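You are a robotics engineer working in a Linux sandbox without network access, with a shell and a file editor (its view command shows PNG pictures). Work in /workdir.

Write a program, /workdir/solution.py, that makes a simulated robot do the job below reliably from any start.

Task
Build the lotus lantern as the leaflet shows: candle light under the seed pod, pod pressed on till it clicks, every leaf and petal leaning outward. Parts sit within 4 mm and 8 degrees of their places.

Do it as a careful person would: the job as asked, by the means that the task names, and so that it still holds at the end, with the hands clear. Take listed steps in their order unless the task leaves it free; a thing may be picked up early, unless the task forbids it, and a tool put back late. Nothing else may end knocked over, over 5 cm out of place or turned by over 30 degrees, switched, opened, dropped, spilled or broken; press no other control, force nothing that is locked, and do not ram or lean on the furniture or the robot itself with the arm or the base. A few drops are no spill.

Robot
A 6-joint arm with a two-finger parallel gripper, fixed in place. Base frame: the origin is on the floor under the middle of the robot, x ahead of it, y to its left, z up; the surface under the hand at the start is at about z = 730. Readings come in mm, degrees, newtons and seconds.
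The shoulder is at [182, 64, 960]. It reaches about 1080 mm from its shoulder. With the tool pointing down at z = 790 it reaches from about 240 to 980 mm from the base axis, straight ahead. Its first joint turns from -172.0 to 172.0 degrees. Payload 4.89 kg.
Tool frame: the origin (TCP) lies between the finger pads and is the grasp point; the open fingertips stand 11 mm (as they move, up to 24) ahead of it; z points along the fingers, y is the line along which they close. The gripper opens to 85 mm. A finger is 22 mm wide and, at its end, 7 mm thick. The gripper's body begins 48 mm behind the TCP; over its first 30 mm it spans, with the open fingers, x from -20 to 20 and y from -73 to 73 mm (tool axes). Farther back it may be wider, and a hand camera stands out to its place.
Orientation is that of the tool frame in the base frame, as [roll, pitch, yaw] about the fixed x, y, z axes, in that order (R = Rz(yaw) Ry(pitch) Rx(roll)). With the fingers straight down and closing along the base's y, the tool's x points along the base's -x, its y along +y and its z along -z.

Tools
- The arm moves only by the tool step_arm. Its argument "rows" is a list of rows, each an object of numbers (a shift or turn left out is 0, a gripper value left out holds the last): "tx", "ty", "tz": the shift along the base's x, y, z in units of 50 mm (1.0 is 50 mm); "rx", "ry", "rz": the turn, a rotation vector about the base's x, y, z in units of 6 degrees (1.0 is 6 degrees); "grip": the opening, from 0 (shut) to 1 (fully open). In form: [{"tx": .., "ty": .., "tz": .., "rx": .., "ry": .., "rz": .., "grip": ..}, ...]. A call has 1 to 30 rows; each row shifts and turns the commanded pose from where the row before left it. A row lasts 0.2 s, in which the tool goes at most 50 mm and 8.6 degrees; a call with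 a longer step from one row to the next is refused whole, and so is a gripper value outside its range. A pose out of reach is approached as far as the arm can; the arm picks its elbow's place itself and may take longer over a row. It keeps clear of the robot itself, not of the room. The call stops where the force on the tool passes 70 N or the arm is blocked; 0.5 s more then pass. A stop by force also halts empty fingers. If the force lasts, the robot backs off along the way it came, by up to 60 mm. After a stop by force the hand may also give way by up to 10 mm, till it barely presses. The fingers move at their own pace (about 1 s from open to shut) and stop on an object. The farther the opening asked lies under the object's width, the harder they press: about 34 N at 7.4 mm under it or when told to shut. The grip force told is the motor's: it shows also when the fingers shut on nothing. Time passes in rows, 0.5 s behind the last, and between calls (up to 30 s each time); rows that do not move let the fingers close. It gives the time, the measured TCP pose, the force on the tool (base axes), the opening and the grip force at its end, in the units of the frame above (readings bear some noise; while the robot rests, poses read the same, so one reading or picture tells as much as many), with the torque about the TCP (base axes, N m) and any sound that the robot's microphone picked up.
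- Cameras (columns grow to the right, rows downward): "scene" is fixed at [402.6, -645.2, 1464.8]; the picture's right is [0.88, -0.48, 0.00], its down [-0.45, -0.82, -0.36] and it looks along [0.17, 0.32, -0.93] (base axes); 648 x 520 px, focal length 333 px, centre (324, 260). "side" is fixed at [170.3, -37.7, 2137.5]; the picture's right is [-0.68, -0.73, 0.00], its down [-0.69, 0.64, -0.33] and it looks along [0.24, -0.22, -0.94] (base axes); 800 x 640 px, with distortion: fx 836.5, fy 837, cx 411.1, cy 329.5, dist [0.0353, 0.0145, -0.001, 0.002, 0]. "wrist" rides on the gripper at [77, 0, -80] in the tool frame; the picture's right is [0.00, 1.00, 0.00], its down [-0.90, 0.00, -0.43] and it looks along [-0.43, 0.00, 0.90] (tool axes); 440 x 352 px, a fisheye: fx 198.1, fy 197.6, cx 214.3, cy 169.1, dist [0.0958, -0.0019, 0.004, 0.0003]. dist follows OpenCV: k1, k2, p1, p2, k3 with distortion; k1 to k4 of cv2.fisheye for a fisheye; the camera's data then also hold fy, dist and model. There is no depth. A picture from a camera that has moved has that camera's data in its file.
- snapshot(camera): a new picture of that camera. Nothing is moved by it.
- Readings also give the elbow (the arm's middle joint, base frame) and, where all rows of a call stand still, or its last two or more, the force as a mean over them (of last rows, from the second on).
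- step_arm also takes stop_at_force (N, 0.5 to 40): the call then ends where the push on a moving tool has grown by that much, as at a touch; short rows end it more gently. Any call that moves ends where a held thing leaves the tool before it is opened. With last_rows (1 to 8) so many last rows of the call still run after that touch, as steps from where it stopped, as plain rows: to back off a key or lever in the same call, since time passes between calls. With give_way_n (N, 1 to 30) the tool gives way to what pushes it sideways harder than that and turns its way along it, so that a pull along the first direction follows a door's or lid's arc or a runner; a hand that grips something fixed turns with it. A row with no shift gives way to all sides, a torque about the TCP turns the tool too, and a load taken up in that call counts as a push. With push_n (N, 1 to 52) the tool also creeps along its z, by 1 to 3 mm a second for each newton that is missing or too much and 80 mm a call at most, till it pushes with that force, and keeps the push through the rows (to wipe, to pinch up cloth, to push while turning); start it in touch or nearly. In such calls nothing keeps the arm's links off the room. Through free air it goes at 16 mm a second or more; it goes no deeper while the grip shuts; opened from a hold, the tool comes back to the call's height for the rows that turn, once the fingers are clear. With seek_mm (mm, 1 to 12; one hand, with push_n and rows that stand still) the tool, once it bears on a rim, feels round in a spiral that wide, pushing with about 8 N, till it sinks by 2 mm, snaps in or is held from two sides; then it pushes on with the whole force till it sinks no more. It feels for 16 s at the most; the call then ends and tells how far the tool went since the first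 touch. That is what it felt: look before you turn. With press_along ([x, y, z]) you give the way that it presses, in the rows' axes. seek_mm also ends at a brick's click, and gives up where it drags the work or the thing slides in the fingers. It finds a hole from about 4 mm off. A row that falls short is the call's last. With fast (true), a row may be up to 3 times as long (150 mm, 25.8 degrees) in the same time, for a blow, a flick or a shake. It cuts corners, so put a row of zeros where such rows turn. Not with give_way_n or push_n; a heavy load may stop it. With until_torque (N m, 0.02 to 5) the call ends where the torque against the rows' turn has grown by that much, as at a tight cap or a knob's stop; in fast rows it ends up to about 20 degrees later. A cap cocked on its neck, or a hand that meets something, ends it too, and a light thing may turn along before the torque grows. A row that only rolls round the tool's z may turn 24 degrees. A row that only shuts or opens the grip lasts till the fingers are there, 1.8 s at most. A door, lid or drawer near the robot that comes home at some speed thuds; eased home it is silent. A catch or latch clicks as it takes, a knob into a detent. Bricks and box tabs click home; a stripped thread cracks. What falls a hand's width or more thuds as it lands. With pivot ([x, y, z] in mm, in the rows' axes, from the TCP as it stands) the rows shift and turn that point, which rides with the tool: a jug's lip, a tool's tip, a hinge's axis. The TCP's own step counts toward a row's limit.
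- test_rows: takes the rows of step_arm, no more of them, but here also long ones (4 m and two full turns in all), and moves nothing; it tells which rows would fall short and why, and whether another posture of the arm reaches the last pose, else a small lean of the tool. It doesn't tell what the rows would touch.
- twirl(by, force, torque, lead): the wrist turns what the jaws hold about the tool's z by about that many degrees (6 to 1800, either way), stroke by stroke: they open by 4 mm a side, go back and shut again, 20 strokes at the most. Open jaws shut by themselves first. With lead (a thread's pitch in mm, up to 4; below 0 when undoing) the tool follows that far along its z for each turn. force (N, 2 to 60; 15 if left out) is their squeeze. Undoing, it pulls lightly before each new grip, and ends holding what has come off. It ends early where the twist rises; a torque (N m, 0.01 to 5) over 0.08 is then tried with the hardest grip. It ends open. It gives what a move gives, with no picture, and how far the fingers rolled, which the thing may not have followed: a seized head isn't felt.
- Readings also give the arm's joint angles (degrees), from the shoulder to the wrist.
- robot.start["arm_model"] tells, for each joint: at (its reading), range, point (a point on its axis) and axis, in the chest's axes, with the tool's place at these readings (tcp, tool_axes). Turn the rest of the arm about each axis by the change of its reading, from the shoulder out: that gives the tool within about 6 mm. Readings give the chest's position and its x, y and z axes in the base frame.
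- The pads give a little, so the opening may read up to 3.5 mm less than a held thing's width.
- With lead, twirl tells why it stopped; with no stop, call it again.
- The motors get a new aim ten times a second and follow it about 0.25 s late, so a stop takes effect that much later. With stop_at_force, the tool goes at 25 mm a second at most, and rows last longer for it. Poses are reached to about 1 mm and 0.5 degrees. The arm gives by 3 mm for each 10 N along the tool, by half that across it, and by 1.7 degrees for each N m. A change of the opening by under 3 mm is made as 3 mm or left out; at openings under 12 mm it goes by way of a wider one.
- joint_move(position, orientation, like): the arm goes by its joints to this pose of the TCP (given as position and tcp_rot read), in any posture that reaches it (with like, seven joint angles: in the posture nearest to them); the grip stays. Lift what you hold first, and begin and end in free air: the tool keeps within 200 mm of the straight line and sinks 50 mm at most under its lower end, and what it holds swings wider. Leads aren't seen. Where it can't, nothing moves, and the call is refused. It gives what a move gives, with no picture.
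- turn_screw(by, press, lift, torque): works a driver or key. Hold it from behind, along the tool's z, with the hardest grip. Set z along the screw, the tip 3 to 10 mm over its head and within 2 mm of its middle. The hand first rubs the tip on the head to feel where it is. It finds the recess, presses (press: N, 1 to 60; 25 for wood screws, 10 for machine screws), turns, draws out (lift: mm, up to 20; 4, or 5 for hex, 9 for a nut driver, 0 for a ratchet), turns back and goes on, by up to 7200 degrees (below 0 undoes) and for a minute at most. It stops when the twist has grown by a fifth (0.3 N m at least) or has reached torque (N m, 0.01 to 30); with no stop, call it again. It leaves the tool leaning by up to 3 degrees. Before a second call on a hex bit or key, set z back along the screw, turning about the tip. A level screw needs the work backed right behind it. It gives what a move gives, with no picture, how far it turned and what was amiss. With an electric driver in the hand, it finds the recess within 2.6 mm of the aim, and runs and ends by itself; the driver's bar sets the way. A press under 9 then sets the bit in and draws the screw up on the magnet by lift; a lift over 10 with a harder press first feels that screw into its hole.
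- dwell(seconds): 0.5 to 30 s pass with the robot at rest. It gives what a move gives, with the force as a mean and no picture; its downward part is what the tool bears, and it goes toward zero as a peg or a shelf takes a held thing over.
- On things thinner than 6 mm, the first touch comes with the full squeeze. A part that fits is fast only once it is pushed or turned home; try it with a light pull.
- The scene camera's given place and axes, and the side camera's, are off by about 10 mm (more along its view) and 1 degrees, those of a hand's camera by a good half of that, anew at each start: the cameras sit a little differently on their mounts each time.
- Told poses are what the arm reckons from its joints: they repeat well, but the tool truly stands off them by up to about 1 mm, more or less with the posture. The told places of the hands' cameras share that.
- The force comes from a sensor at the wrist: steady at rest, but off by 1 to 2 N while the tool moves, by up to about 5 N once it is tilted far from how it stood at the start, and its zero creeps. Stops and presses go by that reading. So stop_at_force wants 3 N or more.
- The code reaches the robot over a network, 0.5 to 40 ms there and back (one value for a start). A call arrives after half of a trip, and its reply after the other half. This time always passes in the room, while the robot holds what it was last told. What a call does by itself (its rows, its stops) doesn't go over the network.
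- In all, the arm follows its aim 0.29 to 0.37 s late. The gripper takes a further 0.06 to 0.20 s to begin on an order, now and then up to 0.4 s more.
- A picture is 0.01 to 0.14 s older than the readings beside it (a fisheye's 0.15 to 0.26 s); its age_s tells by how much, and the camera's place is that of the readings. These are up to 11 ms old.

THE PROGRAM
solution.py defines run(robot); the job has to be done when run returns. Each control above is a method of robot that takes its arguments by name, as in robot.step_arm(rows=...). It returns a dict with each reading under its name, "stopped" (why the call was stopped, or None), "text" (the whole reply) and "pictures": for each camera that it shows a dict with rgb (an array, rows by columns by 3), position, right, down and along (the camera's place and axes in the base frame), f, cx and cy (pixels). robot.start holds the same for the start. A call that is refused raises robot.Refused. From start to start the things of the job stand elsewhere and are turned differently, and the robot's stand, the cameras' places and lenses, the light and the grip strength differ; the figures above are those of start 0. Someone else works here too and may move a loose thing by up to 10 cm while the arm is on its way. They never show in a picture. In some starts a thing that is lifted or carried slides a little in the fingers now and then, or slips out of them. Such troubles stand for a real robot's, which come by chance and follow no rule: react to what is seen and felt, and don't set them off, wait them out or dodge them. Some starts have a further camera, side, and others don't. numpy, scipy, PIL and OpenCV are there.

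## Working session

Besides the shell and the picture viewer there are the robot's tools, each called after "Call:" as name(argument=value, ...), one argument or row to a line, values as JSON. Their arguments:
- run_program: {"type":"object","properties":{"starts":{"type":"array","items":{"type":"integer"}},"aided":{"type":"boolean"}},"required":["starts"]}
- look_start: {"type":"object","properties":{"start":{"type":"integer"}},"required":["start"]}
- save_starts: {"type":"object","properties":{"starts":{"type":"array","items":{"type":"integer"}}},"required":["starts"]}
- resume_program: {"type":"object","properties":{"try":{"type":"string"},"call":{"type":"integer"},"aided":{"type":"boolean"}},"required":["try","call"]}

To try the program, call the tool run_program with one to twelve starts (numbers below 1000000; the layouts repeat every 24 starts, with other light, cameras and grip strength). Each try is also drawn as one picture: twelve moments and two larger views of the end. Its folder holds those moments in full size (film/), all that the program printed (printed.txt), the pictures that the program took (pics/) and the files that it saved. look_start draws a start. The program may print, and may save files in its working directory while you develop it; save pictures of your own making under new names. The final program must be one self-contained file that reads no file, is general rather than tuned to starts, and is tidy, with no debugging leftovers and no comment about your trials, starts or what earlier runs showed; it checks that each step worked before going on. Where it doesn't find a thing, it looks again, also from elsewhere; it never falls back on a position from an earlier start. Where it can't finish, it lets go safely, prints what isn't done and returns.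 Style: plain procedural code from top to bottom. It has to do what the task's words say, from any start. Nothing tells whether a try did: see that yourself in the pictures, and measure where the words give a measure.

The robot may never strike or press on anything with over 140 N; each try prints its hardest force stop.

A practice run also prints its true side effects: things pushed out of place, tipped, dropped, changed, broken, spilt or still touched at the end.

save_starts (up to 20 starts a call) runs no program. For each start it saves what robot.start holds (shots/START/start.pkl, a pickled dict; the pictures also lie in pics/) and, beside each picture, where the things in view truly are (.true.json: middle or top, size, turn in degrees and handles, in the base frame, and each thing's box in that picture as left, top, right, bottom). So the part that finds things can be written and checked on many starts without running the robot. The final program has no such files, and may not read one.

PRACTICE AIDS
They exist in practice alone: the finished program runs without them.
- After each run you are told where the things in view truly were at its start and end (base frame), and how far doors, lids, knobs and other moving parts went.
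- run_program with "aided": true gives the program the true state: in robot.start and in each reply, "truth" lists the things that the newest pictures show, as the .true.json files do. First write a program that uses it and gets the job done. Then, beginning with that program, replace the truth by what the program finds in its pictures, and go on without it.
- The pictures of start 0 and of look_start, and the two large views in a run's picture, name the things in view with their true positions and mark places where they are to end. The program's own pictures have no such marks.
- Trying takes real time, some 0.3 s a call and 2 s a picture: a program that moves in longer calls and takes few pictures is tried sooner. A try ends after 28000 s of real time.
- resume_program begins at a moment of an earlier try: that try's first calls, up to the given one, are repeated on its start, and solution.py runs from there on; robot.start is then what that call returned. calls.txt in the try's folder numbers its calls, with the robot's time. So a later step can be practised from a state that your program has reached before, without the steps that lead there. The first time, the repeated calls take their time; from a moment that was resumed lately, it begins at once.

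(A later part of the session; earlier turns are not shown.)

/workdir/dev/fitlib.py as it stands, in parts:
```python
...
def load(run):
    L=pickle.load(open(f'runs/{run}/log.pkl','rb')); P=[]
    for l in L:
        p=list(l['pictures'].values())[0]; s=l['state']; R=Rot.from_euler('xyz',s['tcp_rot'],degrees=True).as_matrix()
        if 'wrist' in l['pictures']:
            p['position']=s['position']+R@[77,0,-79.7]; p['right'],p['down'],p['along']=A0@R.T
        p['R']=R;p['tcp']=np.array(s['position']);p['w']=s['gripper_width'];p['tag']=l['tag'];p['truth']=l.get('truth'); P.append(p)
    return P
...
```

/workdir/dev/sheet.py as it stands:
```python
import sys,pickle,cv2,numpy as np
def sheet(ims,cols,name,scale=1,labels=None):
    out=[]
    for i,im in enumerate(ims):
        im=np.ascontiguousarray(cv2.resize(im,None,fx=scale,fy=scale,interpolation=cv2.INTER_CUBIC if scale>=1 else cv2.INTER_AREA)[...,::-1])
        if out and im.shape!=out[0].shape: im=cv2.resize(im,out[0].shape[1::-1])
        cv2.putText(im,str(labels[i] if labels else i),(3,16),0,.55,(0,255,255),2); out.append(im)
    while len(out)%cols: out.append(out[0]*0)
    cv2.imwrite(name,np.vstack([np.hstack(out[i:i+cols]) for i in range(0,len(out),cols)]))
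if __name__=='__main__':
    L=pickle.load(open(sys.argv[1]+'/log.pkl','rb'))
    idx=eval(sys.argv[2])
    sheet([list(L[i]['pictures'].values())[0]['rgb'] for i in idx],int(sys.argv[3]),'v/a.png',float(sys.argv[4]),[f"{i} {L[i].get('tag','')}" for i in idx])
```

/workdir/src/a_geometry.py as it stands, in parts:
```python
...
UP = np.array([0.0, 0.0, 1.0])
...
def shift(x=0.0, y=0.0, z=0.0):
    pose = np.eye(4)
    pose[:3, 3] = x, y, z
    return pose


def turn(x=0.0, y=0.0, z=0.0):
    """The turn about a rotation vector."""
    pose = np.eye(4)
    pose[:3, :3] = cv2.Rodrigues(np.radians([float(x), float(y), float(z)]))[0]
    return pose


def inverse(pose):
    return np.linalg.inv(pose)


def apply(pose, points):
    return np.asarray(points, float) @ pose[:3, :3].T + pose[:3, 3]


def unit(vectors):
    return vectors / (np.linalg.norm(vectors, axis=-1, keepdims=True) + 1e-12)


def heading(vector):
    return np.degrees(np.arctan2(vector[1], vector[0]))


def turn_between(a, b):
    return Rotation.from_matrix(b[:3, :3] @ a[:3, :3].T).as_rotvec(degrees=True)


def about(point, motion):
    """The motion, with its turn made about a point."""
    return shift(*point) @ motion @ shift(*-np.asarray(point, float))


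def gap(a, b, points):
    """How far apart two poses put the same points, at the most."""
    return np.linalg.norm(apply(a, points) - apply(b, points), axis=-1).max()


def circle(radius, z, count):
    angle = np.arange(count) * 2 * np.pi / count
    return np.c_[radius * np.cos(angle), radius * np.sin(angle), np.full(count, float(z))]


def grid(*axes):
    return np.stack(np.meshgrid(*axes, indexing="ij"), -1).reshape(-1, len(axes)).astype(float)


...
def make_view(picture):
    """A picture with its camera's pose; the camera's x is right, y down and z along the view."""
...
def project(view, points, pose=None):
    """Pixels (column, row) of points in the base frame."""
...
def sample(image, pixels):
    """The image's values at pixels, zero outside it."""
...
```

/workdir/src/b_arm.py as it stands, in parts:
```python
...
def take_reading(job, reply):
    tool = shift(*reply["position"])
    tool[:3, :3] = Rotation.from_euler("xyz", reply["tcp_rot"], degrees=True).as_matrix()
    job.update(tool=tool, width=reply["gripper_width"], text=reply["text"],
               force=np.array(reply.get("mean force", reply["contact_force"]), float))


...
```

View /workdir/v/a.png

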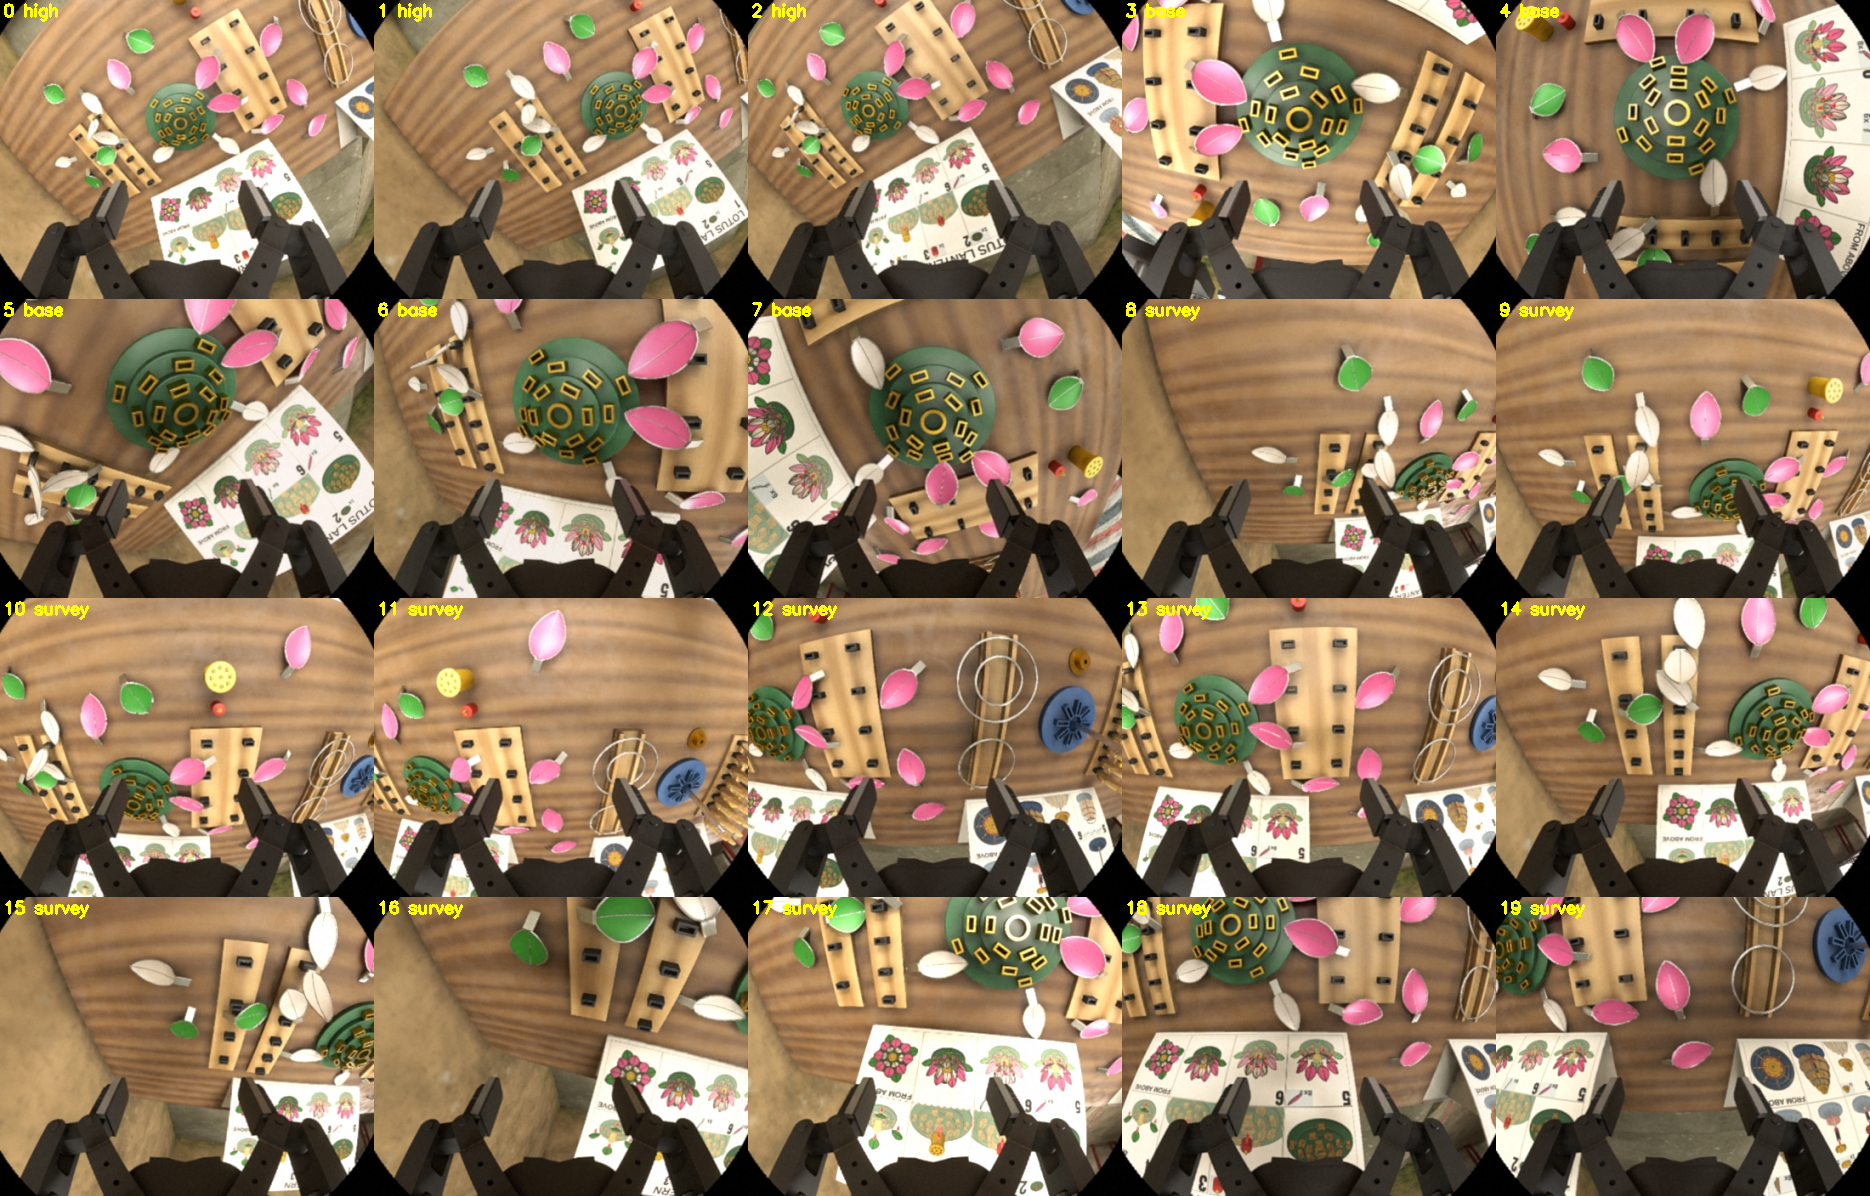

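```bash
cd /workdir && cat > src/c_shapes.py <<'E'


# ---------------------------------------------------------------- shapes

TABLE = 730.0
SOCKET_DEPTH = 14.0
# The base's rings of sockets: count, radius, heading of the first, height of their mouths.
RINGS = {"green": (4, 78.0, 22.5, 30.0), "pink": (8, 56.0, 0.0, 42.0), "white": (6, 34.0, 30.0, 54.0)}
TIERS = ((89.0, 16.0), (68.0, 28.0), (46.0, 40.0))


def finger_tip(width):
    """How far the fingertips stand ahead of the TCP."""
    return np.sqrt(56.8 ** 2 - (width / 2 - 5.4) ** 2) - 32.0


def hand_boxes(width):
    """Boxes (low and high corner, tool frame) round one finger and that half of the hand."""
    y, z = width / 2, finger_tip(width)
    return np.array([[(-11, y, z - 19), (11, y + 7.5, z)],
                     [(-12, y, z - 29), (12, y + 18, z - 18)],
                     [(-13.5, y, z - 39), (13.5, y + 25, z - 29)],
                     [(-19.5, max(y - 22, 0), z - 62), (19.5, y + 32, z - 38)],
                     [(-20, 0, -95), (20, 62 + y / 4, z - 62)],
                     [(-40, 0, -150), (40, 42, -66)]])


def box_corners(box):
    return grid(*np.transpose(box))


def seat(kind, number):
    """The place of a part in the lantern, in the frame of the lantern's base."""
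    if kind not in RINGS:
        return shift(z=TIERS[-1][1])
    count, radius, first, top = RINGS[kind]
    return turn(z=first + 360 * number / count) @ shift(radius, 0, top - SOCKET_DEPTH)


def socket_edges():
    """Points on the edges of the base's golden rims, the way along them and the way out of the gold."""
    points, outward = [], []
    for kind, ring in RINGS.items():
        for number in range(ring[0]):
            mouth = seat(kind, number) @ shift(z=SOCKET_DEPTH)
            for x, y, sign in ((5.7, 10.25, 1), (2.85, 7.3, -1), (-5.7, -10.25, -1), (-2.85, -7.3, 1)):
                points.append(apply(mouth, [(x, -.6 * y, 0), (x, 0, 0), (x, .6 * y, 0), (-.3 * x, y, 0), (.3 * x, y, 0)]))
                outward.append(sign * mouth[:3, [0, 0, 0, 1, 1]].T)
    for radius, sign in ((15.5, 1), (11.4, -1)):
        points.append(circle(radius, 50, 24))
        outward.append(circle(sign, 0, 24))
    return np.vstack(points), np.cross(UP, np.vstack(outward)), np.vstack(outward)


SOCKET_EDGES = socket_edges()
E
cat > src/d_vision.py <<'E'


# ---------------------------------------------------------------- pictures

def tones(rgb):
    """Logarithmic magenta-to-green, blue-to-red and brightness: light and colour casts only shift them."""
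    mix = np.array([[1, -2, 1], [-1, 0, 1], [0, 1, 0]], np.float32)
    return np.log(rgb.astype(np.float32) + 10) @ mix.T


def ramp(values, low, high):
    return np.clip((values - low) / (high - low), 0, 1)


def mount(job, view):
    """Places a wrist picture by the tool's pose, and marks the pixels that the hand leaves clear."""
    view["pose"] = view["tool"] @ job["eye"]
    lit = cv2.blur(view["rgb"].max(2), (5, 5)) > 6
    clear = cv2.erode(lit.astype(np.uint8), np.ones((9, 9)), borderValue=0)
    for box in hand_boxes(view["width"])[:5]:
        for side in (1, -1):
            pixels = project(view, box_corners(box) * (1, side, 1), job["eye"])
            cv2.fillConvexPoly(clear, cv2.convexHull(np.round(pixels).astype(np.int32)), 0)
    view["clear"] = cv2.erode(clear, np.ones((3, 3)))
    return view


def cross_lines(view, points, tangents, outward):
    """For points of an outline: their pixels, the way out across it, and its pixels per mm along x, y and z."""
    pixels = project(view, points + np.vstack([np.zeros(3), np.eye(3) * 0.1])[:, None])
    slopes = np.moveaxis(pixels[1:] - pixels[0], 0, -1) * 10
    along = unit(np.einsum("nij,nj->ni", slopes, tangents))
    normals = along[:, ::-1] * (1, -1)
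    rates = np.einsum("ni,nij->nj", normals, slopes)
    sign = np.sign((rates * outward).sum(1))[:, None]
    return pixels[0], normals * sign, rates * sign


def profiles(view, pixels, normals, offsets):
    """The colours at offsets along each normal."""
    spots = (pixels[:, None] + normals[:, None] * offsets[..., None]).astype(np.float32)
    return cv2.remap(view["rgb"], spots, None, cv2.INTER_CUBIC).astype(np.float32)


def peaks(scores, offsets):
    """Where each row of scores is highest, between the steps, and how high."""
    best = np.clip(scores.argmax(1), 1, len(offsets) - 2)
    before, top, after = (scores[np.arange(len(best)), best + k] for k in (-1, 0, 1))
    between = np.clip(0.5 * (after - before) / np.maximum(2 * top - before - after, 1e-6), -1, 1)
    return offsets[best] + between * (offsets[1] - offsets[0]), top * (top >= np.maximum(before, after))


def motion_rows(points, rates, centre):
    """How a small shift and a turn about the centre move outline points across the outline."""
    return np.c_[rates, np.radians(np.cross(points - centre, rates))]


def solve(rows, misses, weights, noise, held_rows, held_misses):
    """The step that best makes up for the misses; those far beyond the noise count for little."""
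    step = np.zeros(rows.shape[1])
    for _ in range(4):
        trust = weights / (1 + ((misses - rows @ step) / noise) ** 2)
        step = np.linalg.solve((rows.T * trust) @ rows + held_rows.T @ held_rows,
                               (rows.T * trust) @ misses + held_rows.T @ held_misses)
    return step


def nudge(pose, centre, step):
    return shift(*step[:3]) @ about(centre, turn(*step[3:6])) @ pose


# ---------------------------------------------------------------- the base

def top_view(view, image, middle, half, pitch):
    """The image laid on the level square about a point, and the places of its cells."""
    steps = np.arange(-half, half + 0.1, pitch)
    cells = (middle + grid(steps, steps, [0])).reshape(len(steps), len(steps), 3)
    return sample(image, project(view, cells)), cells


def spot_base(views, middle, half, count):
    """Likely places of the base: green discs of its size with plain bench around them."""
    radius = np.hypot(*np.mgrid[-30:31, -30:31]) * 4
    disc, band = radius < 86, (radius > 96) & (radius < 120)
    total = 0
    for view in views:
        rgb, cells = top_view(view, view["rgb"], np.r_[middle[:2], TABLE + 18], half, 4.0)
        tone, lit = tones(rgb), rgb.sum(2) > 45
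        tone -= np.median(tone[lit & (np.linalg.norm(cells - middle, axis=2) < 600)], axis=0)
        green = lit & (tone[..., 1] - tone[..., 0] > 0.6) & (tone[..., 0] < -0.2)
        score = cv2.filter2D(green.astype(np.float32), -1, disc / disc.sum() - band / band.sum(), borderType=0)
        total = total + score * (2 if view["fisheye"] else 1)
    places = []
    for _ in range(count):
        places.append(cells[np.unravel_index(total.argmax(), total.shape)] - 18 * UP)
        total[np.linalg.norm(cells - places[-1], axis=2) < 150] = -9
    return places


def goldness(rgb):
    return rgb[..., 0].astype(np.float32) - 0.5 * rgb[..., 2].astype(np.float32)


def guess_base(view, place, reach):
    """The pose near a place that lays the most socket rims on gold."""
    points, _, outward = SOCKET_EDGES
    gold = np.log(np.maximum(goldness(view["rgb"]), 0) + 25)
    gold = cv2.GaussianBlur(gold, (0, 0), 1.2) - cv2.GaussianBlur(gold, (0, 0), 5)
    pose = shift(*place)
    for span, pitch, angles in ((reach, 2.5, np.arange(0, 180, 3.0)), (2.1, 0.7, np.arange(-3, 3.1, 0.75))):
        steps = np.arange(-span, span + 0.1, pitch)
        offsets = grid(steps, steps, [0])
        scores = np.array([sample(gold, project(view, apply(pose @ turn(z=angle), (points - 1.4 * outward)[::3])
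                                                + offsets[:, None])).mean(1) for angle in angles])
        angle, offset = np.unravel_index(scores.argmax(), scores.shape)
        pose = shift(*offsets[offset]) @ pose @ turn(z=angles[angle])
    return pose


def rim_edges(view, base, reach):
    """The golden rims' edges in a picture: model points, their rates, how far off they are seen, and weights."""
    points, tangents, outward = SOCKET_EDGES
    points = apply(base, points)
    pixels, normals, rates = cross_lines(view, points, tangents @ base[:3, :3].T, outward @ base[:3, :3].T)
    offsets = np.arange(-reach - 0.5, reach + 0.6, 0.25)
    gold = goldness(profiles(view, pixels, normals, offsets))
    misses, strength = peaks(gold[:, :-4] - gold[:, 4:], offsets[2:-2])
    return points, rates, misses, ramp(strength, 6, 20) * sample(view["clear"], pixels)


def calibrate(job, views, place):
    """Fits the base's pose and the wrist camera's mounting to the pictures. Tells how well they agree."""
    guesses = [guess_base(mount(job, view), place, 25) for view in views]
    doubled = np.exp(2j * np.radians([heading(guess[:3, 0]) for guess in guesses]))
    usual = doubled[np.abs(doubled[:, None] - doubled).sum(1).argmin()]
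    base = shift(*np.median([guess[:3, 3] for guess in guesses], axis=0)) @ turn(z=np.degrees(np.angle(usual)) / 2)
    held, moved = np.diag([.01, .01, 2, 30, 30, .01, .2, .2, .2, 1, 1, 1]), np.zeros(12)
    for reach in (None, 2.5, 2.5, 1.5, 1.5, 1.5):
        rows, misses, weights = [], [], []
        for view, guess in zip(views, guesses):
            mount(job, view)
            if reach is None:
                guess = min((guess, guess @ turn(z=180)), key=lambda pose: gap(pose, base, circle(80, 0, 3)))
                seen, rates, miss, weight = rim_edges(view, guess, 2.5)
                points = apply(base, SOCKET_EDGES[0])
                miss, weight = miss + ((seen - points) * rates).sum(1), weight * (np.abs(seen - points).max() < 25)
            else:
                points, rates, miss, weight = rim_edges(view, base, reach)
            own = motion_rows(apply(inverse(view["pose"]), points), rates @ view["pose"][:3, :3], 0)
            rows.append(np.c_[motion_rows(points, rates, base[:3, 3]), -own])
            misses.append(miss)
            weights.append(weight)
        misses, weights = np.concatenate(misses), np.concatenate(weights)
        step = solve(np.vstack(rows), misses, weights, 0.3 * (reach or 10), held, -held @ moved)
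        moved += step
        base = nudge(base, base[:3, 3], step)
        job["eye"] = job["eye"] @ shift(*step[6:9]) @ turn(*step[9:])
    job["base"] = base
    return np.mean(weights * (np.abs(misses) < 0.6))
E
cat > dev/lab.py <<'E'
import sys,pickle,glob,time,os; sys.path.insert(0,'/workdir/dev')
os.environ['OPENBLAS_NUM_THREADS']='1'
from sheet import sheet
for f in sorted(glob.glob('/workdir/src/*.py')): exec(compile(open(f).read(),f,'exec'))
np.set_printoptions(precision=2,suppress=True,linewidth=170); cv2.setNumThreads(1)
def survey(n):
    d=glob.glob(f'/workdir/runs/00[78]_start{n}')[0]; L=pickle.load(open(d+'/log.pkl','rb')); s=pickle.load(open(d+'/start.pkl','rb'))
    job={}; s.setdefault('text',''); take_reading(job,s); job['eye']=inverse(job['tool'])@make_view(s['pictures']['wrist'])['pose']; V=[]
    for l in L[:-1]:
        take_reading(job,l['state']); v=make_view(l['pictures']['wrist']); v.update(tool=job['tool'],width=job['width'],tag=l['tag']); V.append(v)
    T={}
    for l in [s]+L:
        for t in l.get('truth') or []: T[(t['name'],)+tuple(t['centre'])]=t
    job['truth']=list(T.values()); job['start']=s
    return job,V
def overlay(v,sets,scale=3,crop=None,at=None):
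    im=cv2.resize(v['rgb'],None,fx=scale,fy=scale,interpolation=cv2.INTER_CUBIC)
    for X,col in sets:
        u=(project(v,X)+.5)*scale-.5
        for a in u:
            if abs(a).max()<1e4: cv2.circle(im,(int(round(a[0])),int(round(a[1]))),1,col,-1)
    if crop:
        c=u.mean(0) if at is None else project(v,np.array(at,float))*scale; im=cv2.getRectSubPix(im,crop,(float(int(c[0])),float(int(c[1]))))
    return im
E
cat > dev/t9.py <<'E'
from lab import *
out={}
for n in range(24):
    job,V=survey(n); t=time.time(); e0=job['eye'].copy(); s=job['start']
    c0=spot_base([make_view(p) for k,p in s['pictures'].items() if k!='side'],np.array(s['position']),900,3)
    c=spot_base(V[:1],c0[0],240,1)[0]
    q=calibrate(job,[v for v in V if v['tag']=='base'],c); b=job['base']; d=inverse(e0)@job['eye']
    print(n,round(q,2),(c0[0]-b[:3,3])[:2].round(),(c-b[:3,3])[:2].round(),b[:3,3],turn_between(np.eye(4),b),d[:3,3],turn_between(np.eye(4),d),round(time.time()-t,1),len(job['truth']))
    out[n]=(job['eye'],b)
    if n==0: print({t['name'] for t in job['truth']})
pickle.dump(out,open('dev/cal.pkl','wb'))
E
python3 dev/t9.py
```

```text
0 0.96 [-4. -1.] [ 0. -1.] [ 629.9  -329.98  729.47] [0.   0.   0.04] [ 1.78 -5.13 -2.76] [-0.23 -0.02  0.29] 1.8 16
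{'pink petal', 'white petal', 'green leaf'}
1 0.82 [ 5. -8.] [ 1. -8.] [380.26 580.03 729.46] [-0.   -0.   90.37] [-0.25  3.09  1.55] [ 0.25  0.9  -0.22] 1.9 16
2 0.82 [-7.  6.] [ 1. -6.] [ 730.03 -429.98  729.45] [-0.    0.   -0.06] [-0.49 -4.09 -7.55] [0.1  0.3  0.14] 1.8 16
3 0.85 [-5.  3.] [-1. -1.] [ 630.04 -380.47  730.07] [-0.    0.    0.26] [-0.54  0.07 -9.46] [-0.09 -0.    0.24] 1.8 16
4 0.96 [3. 7.] [ 3. -5.] [ 629.77 -330.43  729.56] [-0.    0.    0.02] [  1.71  -6.39 -11.75] [-0.1   0.24  0.05] 1.8 16
5 0.93 [-16.  -7.] [-16.   5.] [ 729.57 -279.38  729.39] [-0.    0.    0.44] [2.42 5.42 5.83] [-0.68  0.2  -0.08] 1.4 16
6 0.79 [-14.  -7.] [-2. -3.] [ 680.45 -280.43  730.18] [-0.    0.   -0.11] [-0.5  -1.07 -2.01] [ 0.2   0.55 -0.08] 1.3 16
7 0.94 [-3. -1.] [ 1. -1.] [ 679.56 -330.05  729.26] [ 0.    0.   -0.01] [-0.88 -0.34 -4.25] [ 0.38  0.23 -0.3 ] 1.4 16
8 0.85 [-14.   1.] [-2. -3.] [ 629.43 -379.71  729.6 ] [0.   0.01 0.35] [ 2.31 -1.35 -2.97] [ 0.2  -0.13  0.75] 1.5 16
9 0.83 [-21.  -6.] [-5.  6.] [ 680.15 -329.54  729.46] [-0.    0.    0.32] [-6.81 -1.71  1.93] [-0.55  0.61 -0.25] 1.8 16
10 0.96 [-26.  10.] [-10.   6.] [ 679.37 -329.47  729.7 ] [0.   0.01 0.14] [-1.04  7.64 -3.3 ] [-0.33 -0.05 -0.43] 1.7 16
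11 0.92 [-22.  -9.] [-2. -9.] [279.31 579.27 730.02] [-0.    0.   90.02] [ 1.17  2.04 -3.62] [-0.45  0.49 -0.3 ] 1.7 16
12 0.8 [-7. -2.] [-7. -6.] [ 680.82 -329.06  728.63] [-0.    0.    0.78] [ 1.4   0.66 -2.93] [-0.08  0.81  0.51] 1.5 16
13 0.95 [-18.   2.] [-10.  -2.] [ 680.14 -279.71  729.85] [0.   0.   0.19] [0.39 4.05 1.12] [-0.09  0.63 -0.77] 1.6 16
14 0.77 [-9. -6.] [-9. -2.] [ 680.75 -279.74  729.6 ] [-0.   -0.    0.25] [3.2  6.22 6.88] [0.29 0.42 0.45] 1.5 16
15 0.69 [-6. -6.] [-6. -2.] [ 629.73 -279.66  729.47] [-0.    0.    0.26] [ 2.9   1.59 -1.73] [ 0.08  0.22 -0.44] 1.4 16
16 0.84 [-22.   8.] [-10.  12.] [ 729.71 -279.91  729.14] [ 0.    0.01 -0.05] [-2.95  4.29  4.93] [-0.69 -0.49 -0.31] 1.4 16
17 0.75 [-13.   1.] [-9.  5.] [ 629.69 -280.    729.63] [0. 0. 0.] [-1.09  5.85  9.75] [-0.44 -0.35 -0.38] 1.6 16
18 0.86 [-6.  1.] [-6. -3.] [ 680.41 -329.03  729.54] [ 0.01  0.   -0.33] [ 1.65 -0.69  9.77] [0.36 0.25 0.05] 1.5 16
19 0.98 [3. 5.] [7. 1.] [ 729.53 -330.02  729.7 ] [ 0.    0.01 -0.23] [-1.55 -9.8  -3.68] [ 0.08  0.09 -0.58] 1.4 16
20 0.96 [-23.   2.] [-7.  6.] [ 678.91 -381.05  729.2 ] [0.   0.01 0.32] [-1.36  0.79  0.68] [-0.61  0.15 -0.61] 1.5 16
21 0.6 [-26. -12.] [-10.  -0.] [ 629.97 -429.95  729.52] [-0.    0.   -0.39] [3.41 2.   1.91] [-0.33 -0.19 -0.24] 1.4 16
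22 0.91 [21. -7.] [9. 5.] [329.99 579.78 729.81] [-0.01  0.   89.97] [ 1.92 -4.61 -3.36] [ 0.39 -0.14 -0.42] 1.6 16
23 0.82 [-38.  -5.] [-2. -1.] [ 729.9  -279.99  729.13] [-0.   -0.   -0.02] [ -0.6    2.52 -10.84] [-0.02 -0.09  0.1 ] 1.6 16
```

```bash
cd /workdir && cat >> dev/lab.py <<'E'
def calibrated(n):
    job,V=survey(n); job['eye'],job['base']=pickle.load(open('/workdir/dev/cal.pkl','rb'))[n]
    for v in V: mount(job,v)
    return job,V
E
cat > dev/t10.py <<'E'
from lab import *
job,V=calibrated(0); B=job['base']
# leaflet plane by photo-consistency
best=[]
for x0 in np.arange(188,204,1.):
  for lean in np.arange(12,30,.5):
    P=apply(B@shift(x0)@turn(y=lean),grid([0],np.arange(-200,200,4),np.arange(10,200,4)))
    A=np.array([np.where(sample(v['clear'],project(v,P))>0,tones(sample(v['rgb'],project(v,P)))[:,0],np.nan) for v in [V[i] for i in (0,1,2,5,17,18,13,14)]])
    best.append((np.nanmean(np.nanstd(A,0)),x0,lean))
print(sorted(best)[:3]); _,x0,lean=min(best)
def mos(P,VV): return np.nan_to_num(np.nanmedian([np.where(sample(v['clear'],project(v,P))[...,None]>0,sample(v['rgb'],project(v,P)),np.nan) for v in VV],0)).astype(np.uint8)
P=apply(B@shift(x0)@turn(y=lean),grid([0],np.arange(-400,600),np.arange(350,-50,-1))).reshape(1000,400,3).transpose(1,0,2)
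a=mos(P,[V[i] for i in (0,1,2,5,17,18,19)])
P=apply(B,grid(np.arange(-200,200),np.arange(-400,600),[12])).reshape(400,1000,3)
b=mos(P,V[8:])
for im in a,b:
    im[::50,::4]=255; im[::4,::50]=255
m=[]
for v in V[4],V[17]:
    im=v['rgb'].copy(); im[cv2.morphologyEx(v['clear'],cv2.MORPH_GRADIENT,np.ones((2,2)))>0]=(0,255,255); m.append(cv2.resize(im,(500,400)))
cv2.imwrite('v/a.png',np.vstack([a,b,np.hstack(m)])[...,::-1])
E
python3 dev/t10.py 2>&1 | grep -v -i "warn\|return\|var =" 
```

```text
[(np.float32(0.032177232), np.float64(195.0), np.float64(29.5)), (np.float32(0.0321893), np.float64(194.0), np.float64(29.5)), (np.float32(0.03249483), np.float64(195.0), np.float64(29.0))]
```

View /workdir/v/a.png

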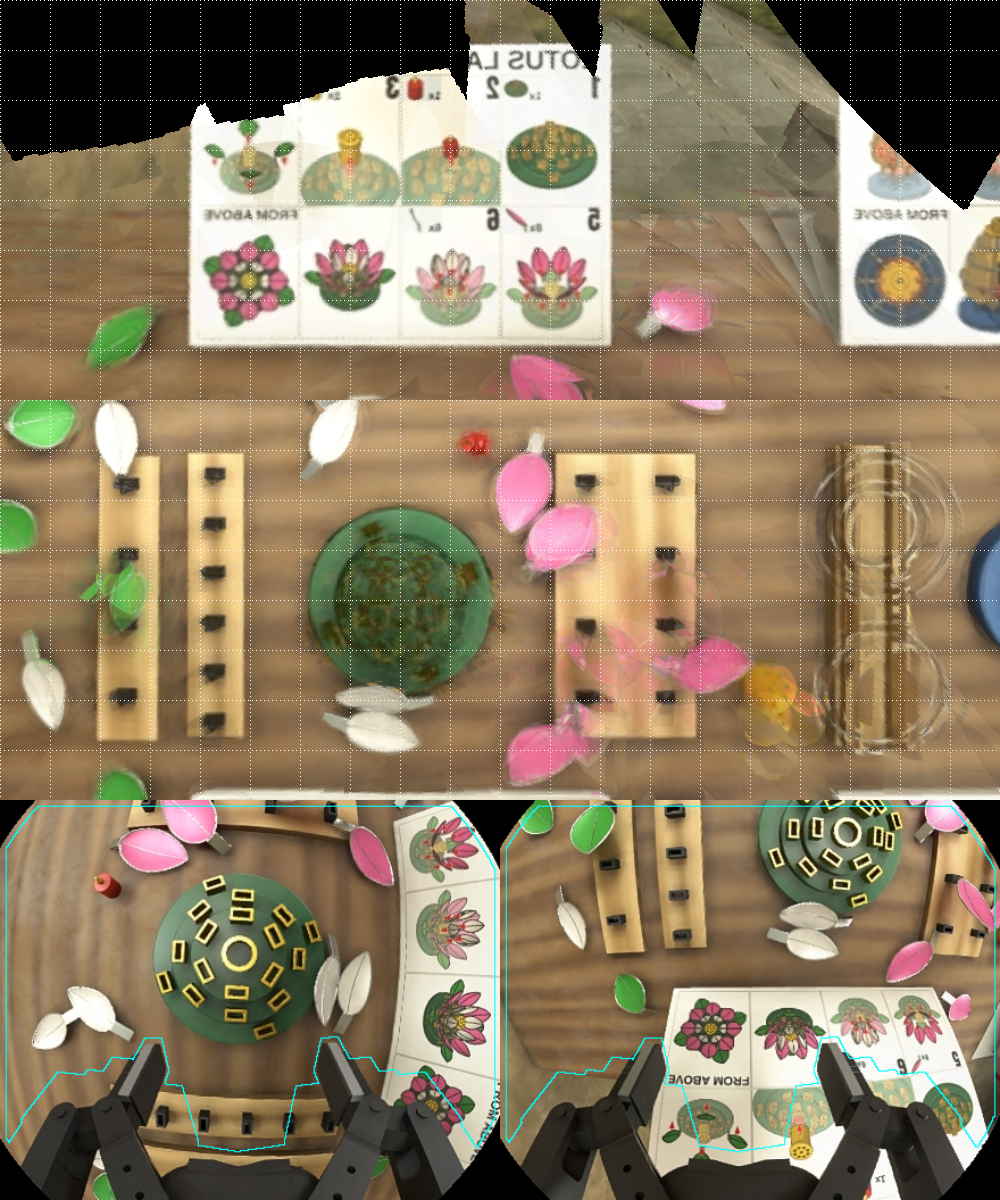

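```bash
cd /workdir
python3 - <<'E'
import sys; sys.path.insert(0,'dev')
from lab import *
ims=[]
for r,idx in (('006_start120',(15,17,18)),('006_start144',(15,17,18))):
    L=pickle.load(open(f'runs/{r}/log.pkl','rb')); k=[i for i,l in enumerate(L) if l['tag']=='pre'][-1]
    for i in (k,k+2,k+3): ims.append(L[i]['pictures']['wrist']['rgb'][115:285,175:275])
sheet(ims,6,'v/a.png',3.2)
E
```

```text
(no output)
```

View /workdir/v/a.png

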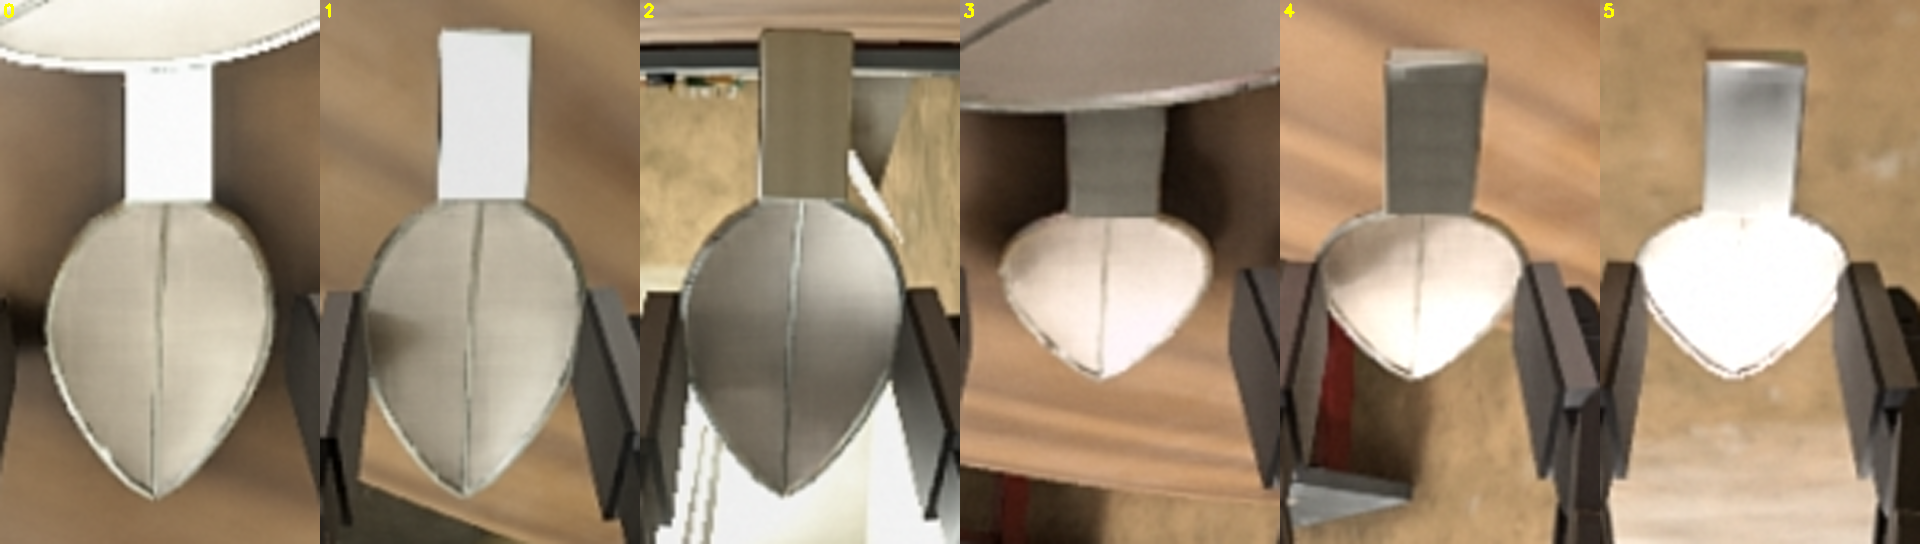

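```bash
cd /workdir && python3 - <<'E'
import re
s=open('src/c_shapes.py').read()
a=s.index('def hand_boxes'); b=s.index('def seat')
s=s[:a]+'''def hand_pieces(width):
    """One half of the hand as convex pieces: half their breadth along the tool's x, and their y-z outline."""
    y, z = width / 2, finger_tip(width)
    return [(11.0, np.array([(y, z), (y + 7.5, z), (y + 7.5, z - 38), (y, z - 38)])),
            (12.5, np.array([(y + 7, z - 18), (y + 14, z - 18), (y + 31, z - 48), (y + 2, z - 48)])),
            (19.5, np.array([(y + 3, z - 40), (y + 13, z - 42), (24, -82), (5, -76)])),
            (13.5, np.array([(y + 2, z - 48), (y + 31, z - 48), (62 + y / 4, -90), (10, -90)])),
            (38.0, np.array([(0, -63), (22, -63), (42, -90), (42, -160), (0, -160)]))]


def corners(piece):
    half, outline = piece
    return np.vstack([np.c_[np.full(len(outline), x), outline] for x in (-half, half)])


def block(low, high, pitch):
    """Points on the faces of a box."""
    points = grid(*[np.linspace(a, b, int(np.ceil((b - a) / pitch)) + 1) for a, b in zip(low, high)])
    return points[(np.isclose(points, low) | np.isclose(points, high)).any(1)]


def drum(radius, low, high, pitch):
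    """Points on the side and the top of an upright cylinder."""
    rings = [(radius, z) for z in np.linspace(low, high, int((high - low) / pitch) + 2)]
    rings += [(r, high) for r in np.arange(radius - pitch, 0, -pitch)]
    return np.vstack([circle(r, z, int(2 * np.pi * r / pitch) + 2) for r, z in rings])


def petal_shape(root, lean, length, half_widths, rim_bow, rib_bow, rest_tilt):
    """A petal in its own frame: the origin at the tab's end, z up the tab, and leaning toward x."""
    blade = shift(root[0], 0, root[1]) @ turn(y=lean)
    half_width = CubicSpline([0, .04, .12, .25, .42, .6, .78, .92, 1], half_widths + [0.3])

    def on_blade(along, across):
        along, across = np.broadcast_arrays(along, across)
        rim = 4 * along * (1 - along) * np.polyval(rim_bow, 2 * along - 1)
        rib = 4 * along * (1 - along) * np.polyval(rib_bow[:3], 2 * along - 1) + rib_bow[3]
        return apply(blade, np.stack([rib + (rim - rib) * across ** 2, across * half_width(along), along * length], -1))

    def curve(along, across):
        points = on_blade(along, across)
        return points, unit(on_blade(along + 0.001, across) - points)

    fine = np.linspace(0, 1, 201)
    widest = fine[half_width(fine).argmax()]
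    centre = on_blade(widest, 1.0) * (1, 0, 1)
    steps = np.linspace(0.17, 0.985, 24) ** 1.5
    rim, tangents = curve(np.r_[steps, steps[::-1]], np.repeat([1.0, -1.0], 24))
    sheet = np.vstack([on_blade(along, np.linspace(-1, 1, int(half_width(along) / 1.6) + 2))
                       for along in np.linspace(0, 1, int(length / 2.8))])
    tab = block((-TAB[0], -TAB[1], 0), TAB, 3.6)
    return {"centre": centre, "width": 2 * (half_width(widest) + WIRE), "blade": blade, "rest_tilt": rest_tilt,
            "rim": (rim, tangents, unit(rim - centre)), "rib": curve(np.linspace(0.12, 0.9, 12), 0.0),
            "skin": on_blade(*grid(np.linspace(0.15, 0.82, 6), [-0.7, -0.3, 0.3, 0.7]).T),
            "cloud": np.vstack([sheet, tab]), "hulls": [np.vstack([rim, sheet[::7], sheet[-1]]), tab]}


def round_shape(rings, grip_height, extra):
    """An upright round part, from the radii and heights of its edges."""
    radius, height = rings[-1]
    hull = np.vstack([circle(r, z, 36) for r, z in rings])
    cloud = np.vstack([drum(r, low, high, 3.5) for (r, low), (_, high) in zip(rings, rings[1:])] + [extra])
    return {"centre": grip_height * UP, "width": 2 * radius, "height": height, "hulls": [hull], "cloud": cloud,
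            "skin": np.vstack([circle(0.6 * radius, share * height, 8) for share in (0.15, 0.5, 0.85)])}


def rack_shape(half_width, first, pitch, count, rows):
    sockets = grid(first + pitch * np.arange(count), rows, [0])
    cloud = [block((-142, -half_width, 0), (142, half_width, 12), 4.0)]
    cloud += [socket + block((-5.7, -10.3, 12), (5.7, 10.3, 26), 3.6) for socket in sockets]
    return {"sockets": sockets, "half": np.array([142, half_width, 0]), "cloud": np.vstack(cloud)}


'''+s[b:]
s=s.replace("TIERS =","TAB = (2.5, 7.0, 26.0)  # half its thickness, half its width, its length\nWIRE = 0.8  # the radius of the wire round a blade\nLEAFLET_HALF_WIDTH, LEAFLET_LENGTH, LEAFLET_LEAN = 211.0, 305.0, 30.0\nTIERS =")
s=s.replace("SOCKET_EDGES = socket_edges()\n",'''def base_cloud():
    tiers = [drum(radius, top - 14, top, 3.6) for radius, top in TIERS] + [drum(15.5, 40, 50, 3.6)]
    socket = block((-5.7, -10.3, 0), (5.7, 10.3, SOCKET_DEPTH), 3.6)
    return np.vstack(tiers + [apply(seat(kind, k), socket) for kind in RINGS for k in range(RINGS[kind][0])])


def leaflet_cloud():
    """A leaflet stands like a tent; its frame lies in the middle of its front edge, with x to the back."""
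    front = apply(turn(y=LEAFLET_LEAN), block((0, -LEAFLET_HALF_WIDTH, 0), (0, LEAFLET_HALF_WIDTH, LEAFLET_LENGTH), 7.0))
    return np.vstack([front, front * (-1, 1, 1) + (2 * front[:, 0].max(), 0, 0)])


SOCKET_EDGES = socket_edges()
SHAPES = {
    "green": petal_shape((-0.35, 27.0), 64.05, 65.2, [5.07, 9.8, 15.93, 22.86, 27.8, 27.16, 20.28, 10.08],
                         [-0.02, -0.45, -1.82], [-0.69, -0.71, 2.37, 1.15], 43.0),
    "pink": petal_shape((1.39, 26.3), 39.07, 85.35, [4.93, 11.6, 18.53, 24.59, 27.42, 25.14, 17.94, 8.69],
                        [-0.41, 0.37, 3.76], [-1.84, -1.47, 7.75, 2.41], 58.0),
    "white": petal_shape((0.58, 26.0), 19.27, 75.86, [4.91, 8.86, 13.86, 18.16, 20.35, 18.67, 13.52, 6.87],
                         [-0.5, 0.34, 4.87], [-0.14, -0.36, 8.01, 1.39], 72.0),
    "candle": round_shape([(11, 0), (11, 26)], 19.0, drum(3, 26, 42, 3.5)),
    "pod": round_shape([(19, 0), (22, 48), (22, 56)], 52.0, circle(10, 0, 12)),
    "base": {"cloud": base_cloud()},
    "leaflet": {"cloud": leaflet_cloud()},
    "pink rack": rack_shape(70, -115, 72.0, 4, [-40, 40]),
    "white rack": rack_shape(28, -122, 49.3, 6, [0]),
    "green rack": rack_shape(30, -116, 70.0, 4, [0]),
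}
''')
open('src/c_shapes.py','w').write(s)
s=open('src/d_vision.py').read()
s=s.replace('''    for box in hand_boxes(view["width"])[:5]:''','''    for piece in hand_pieces(view["width"]):''').replace("box_corners(box)","corners(piece)")
open('src/d_vision.py','w').write(s)
E
cat >> dev/lab.py <<'E'
def true_parts(job):
    out=[]
    for t in job['truth']:
        k=t['name'].split()[0]; c=SHAPES[k]['cloud']; mid=(c.min(0)+c.max(0))/2
        out.append({'kind':k,'pose':shift(*t['centre'])@turn(z=t['yaw'])@turn(y=t['tilt'])@shift(*-mid),'t':t,'mid':mid})
    return out
E
cat > dev/t11.py <<'E'
from lab import *
ims=[]
A={k:[] for k in ('green','pink','white','wood','base','rack')}
for n in range(24):
    job,V=calibrated(n); W=[]
    for v in V[8:]:
        P=apply(job['base'],grid(np.arange(-330,180,10),np.arange(-450,420,10),[0])); u=project(v,P); ok=sample(v['clear'],u)>0
        W.append(np.median(tones(sample(v['rgb'],u[ok])),0))
    W=np.array(W); w0=np.median(W,0)
    if n%3==0: print(n,w0,W.std(0))
    for v,w in zip(V[8:],W):
        w=np.r_[w0[:2],w[2]]
        def add(k,P):
            u=project(v,P); ok=(sample(v['clear'],u)>0)&(np.linalg.norm(P-v['pose'][:3,3],axis=1)<380); A[k].append(tones(sample(v['rgb'],u[ok]))-w)
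        for p in true_parts(job):
            if abs(p['t']['tilt']-SHAPES[p['kind']]['rest_tilt'])<1 and p['t']['centre'][2]<737: add(p['kind'],apply(p['pose'],SHAPES[p['kind']]['skin']))
        add('wood',apply(job['base'],grid([-350,-335,-320],np.arange(-450,420,15),[0]))); add('base',apply(job['base'],circle(22,40,20)))
        add('rack',apply(job['base'],grid(np.arange(-100,100,10),[225],[12])))
for k in A: print(k); print(np.percentile(np.vstack(A[k]),[.5,3,15,50,85,97,99.5],axis=0).T)
L=pickle.load(open('runs/004_start0/log.pkl','rb')); job,_=calibrated(0)
for i in (68,72,74,76):
    take_reading(job,L[i]['state']); v=make_view(L[i]['pictures']['wrist']); v.update(tool=job['tool'],width=job['width']); mount(job,v)
    im=v['rgb'].copy(); im[cv2.morphologyEx(v['clear'],cv2.MORPH_GRADIENT,np.ones((2,2)))>0]=(0,255,255); ims.append(im[170:])
sheet(ims,2,'v/a.png',1.5)
E
python3 dev/t11.py
```

```text
0 [-0.11 -0.5   4.88] [0.01 0.02 0.13]
3 [-0.1  -0.46  5.  ] [0.01 0.02 0.12]
6 [-0.07 -0.44  4.95] [0.01 0.02 0.11]
9 [-0.09 -0.53  4.87] [0.01 0.01 0.12]
12 [-0.08 -0.46  4.97] [0.01 0.02 0.12]
15 [-0.08 -0.48  4.95] [0.01 0.02 0.1 ]
18 [-0.11 -0.51  4.93] [0.01 0.01 0.12]
21 [-0.13 -0.45  4.98] [0.01 0.02 0.11]
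green
[[-1.65 -1.62 -1.57 -1.41 -1.05 -0.71 -0.43]
 [ 0.12  0.16  0.21  0.29  0.37  0.42  0.45]
 [-0.17 -0.1   0.01  0.17  0.41  0.53  0.63]]
pink
[[ 0.05  0.21  0.46  0.79  1.13  1.21  1.24]
 [-0.02  0.01  0.06  0.26  0.42  0.48  0.52]
 [-0.39 -0.28 -0.12  0.12  0.36  0.49  0.59]]
white
[[-0.01  0.02  0.03  0.06  0.1   0.11  0.13]
 [ 0.26  0.31  0.33  0.42  0.48  0.52  0.53]
 [ 0.13  0.32  0.47  0.55  0.66  0.76  0.78]]
wood
[[-0.58 -0.04 -0.01  0.01  0.04  0.06  0.19]
 [-0.1  -0.07 -0.03  0.03  0.08  0.13  0.34]
 [-0.23 -0.13 -0.03  0.08  0.16  0.23  0.37]]
base
[[-0.99 -0.76 -0.65 -0.46 -0.16 -0.07 -0.04]
 [-1.08 -0.73 -0.35  0.29  0.48  0.52  0.55]
 [-0.78 -0.57 -0.46 -0.23  0.14  0.29  0.4 ]]
rack
[[-0.13 -0.11 -0.09 -0.03  0.85  1.18  1.24]
 [-0.19 -0.17 -0.13 -0.02  0.14  0.34  0.46]
 [-0.65 -0.17  0.04  0.26  0.43  0.52  0.57]]
```

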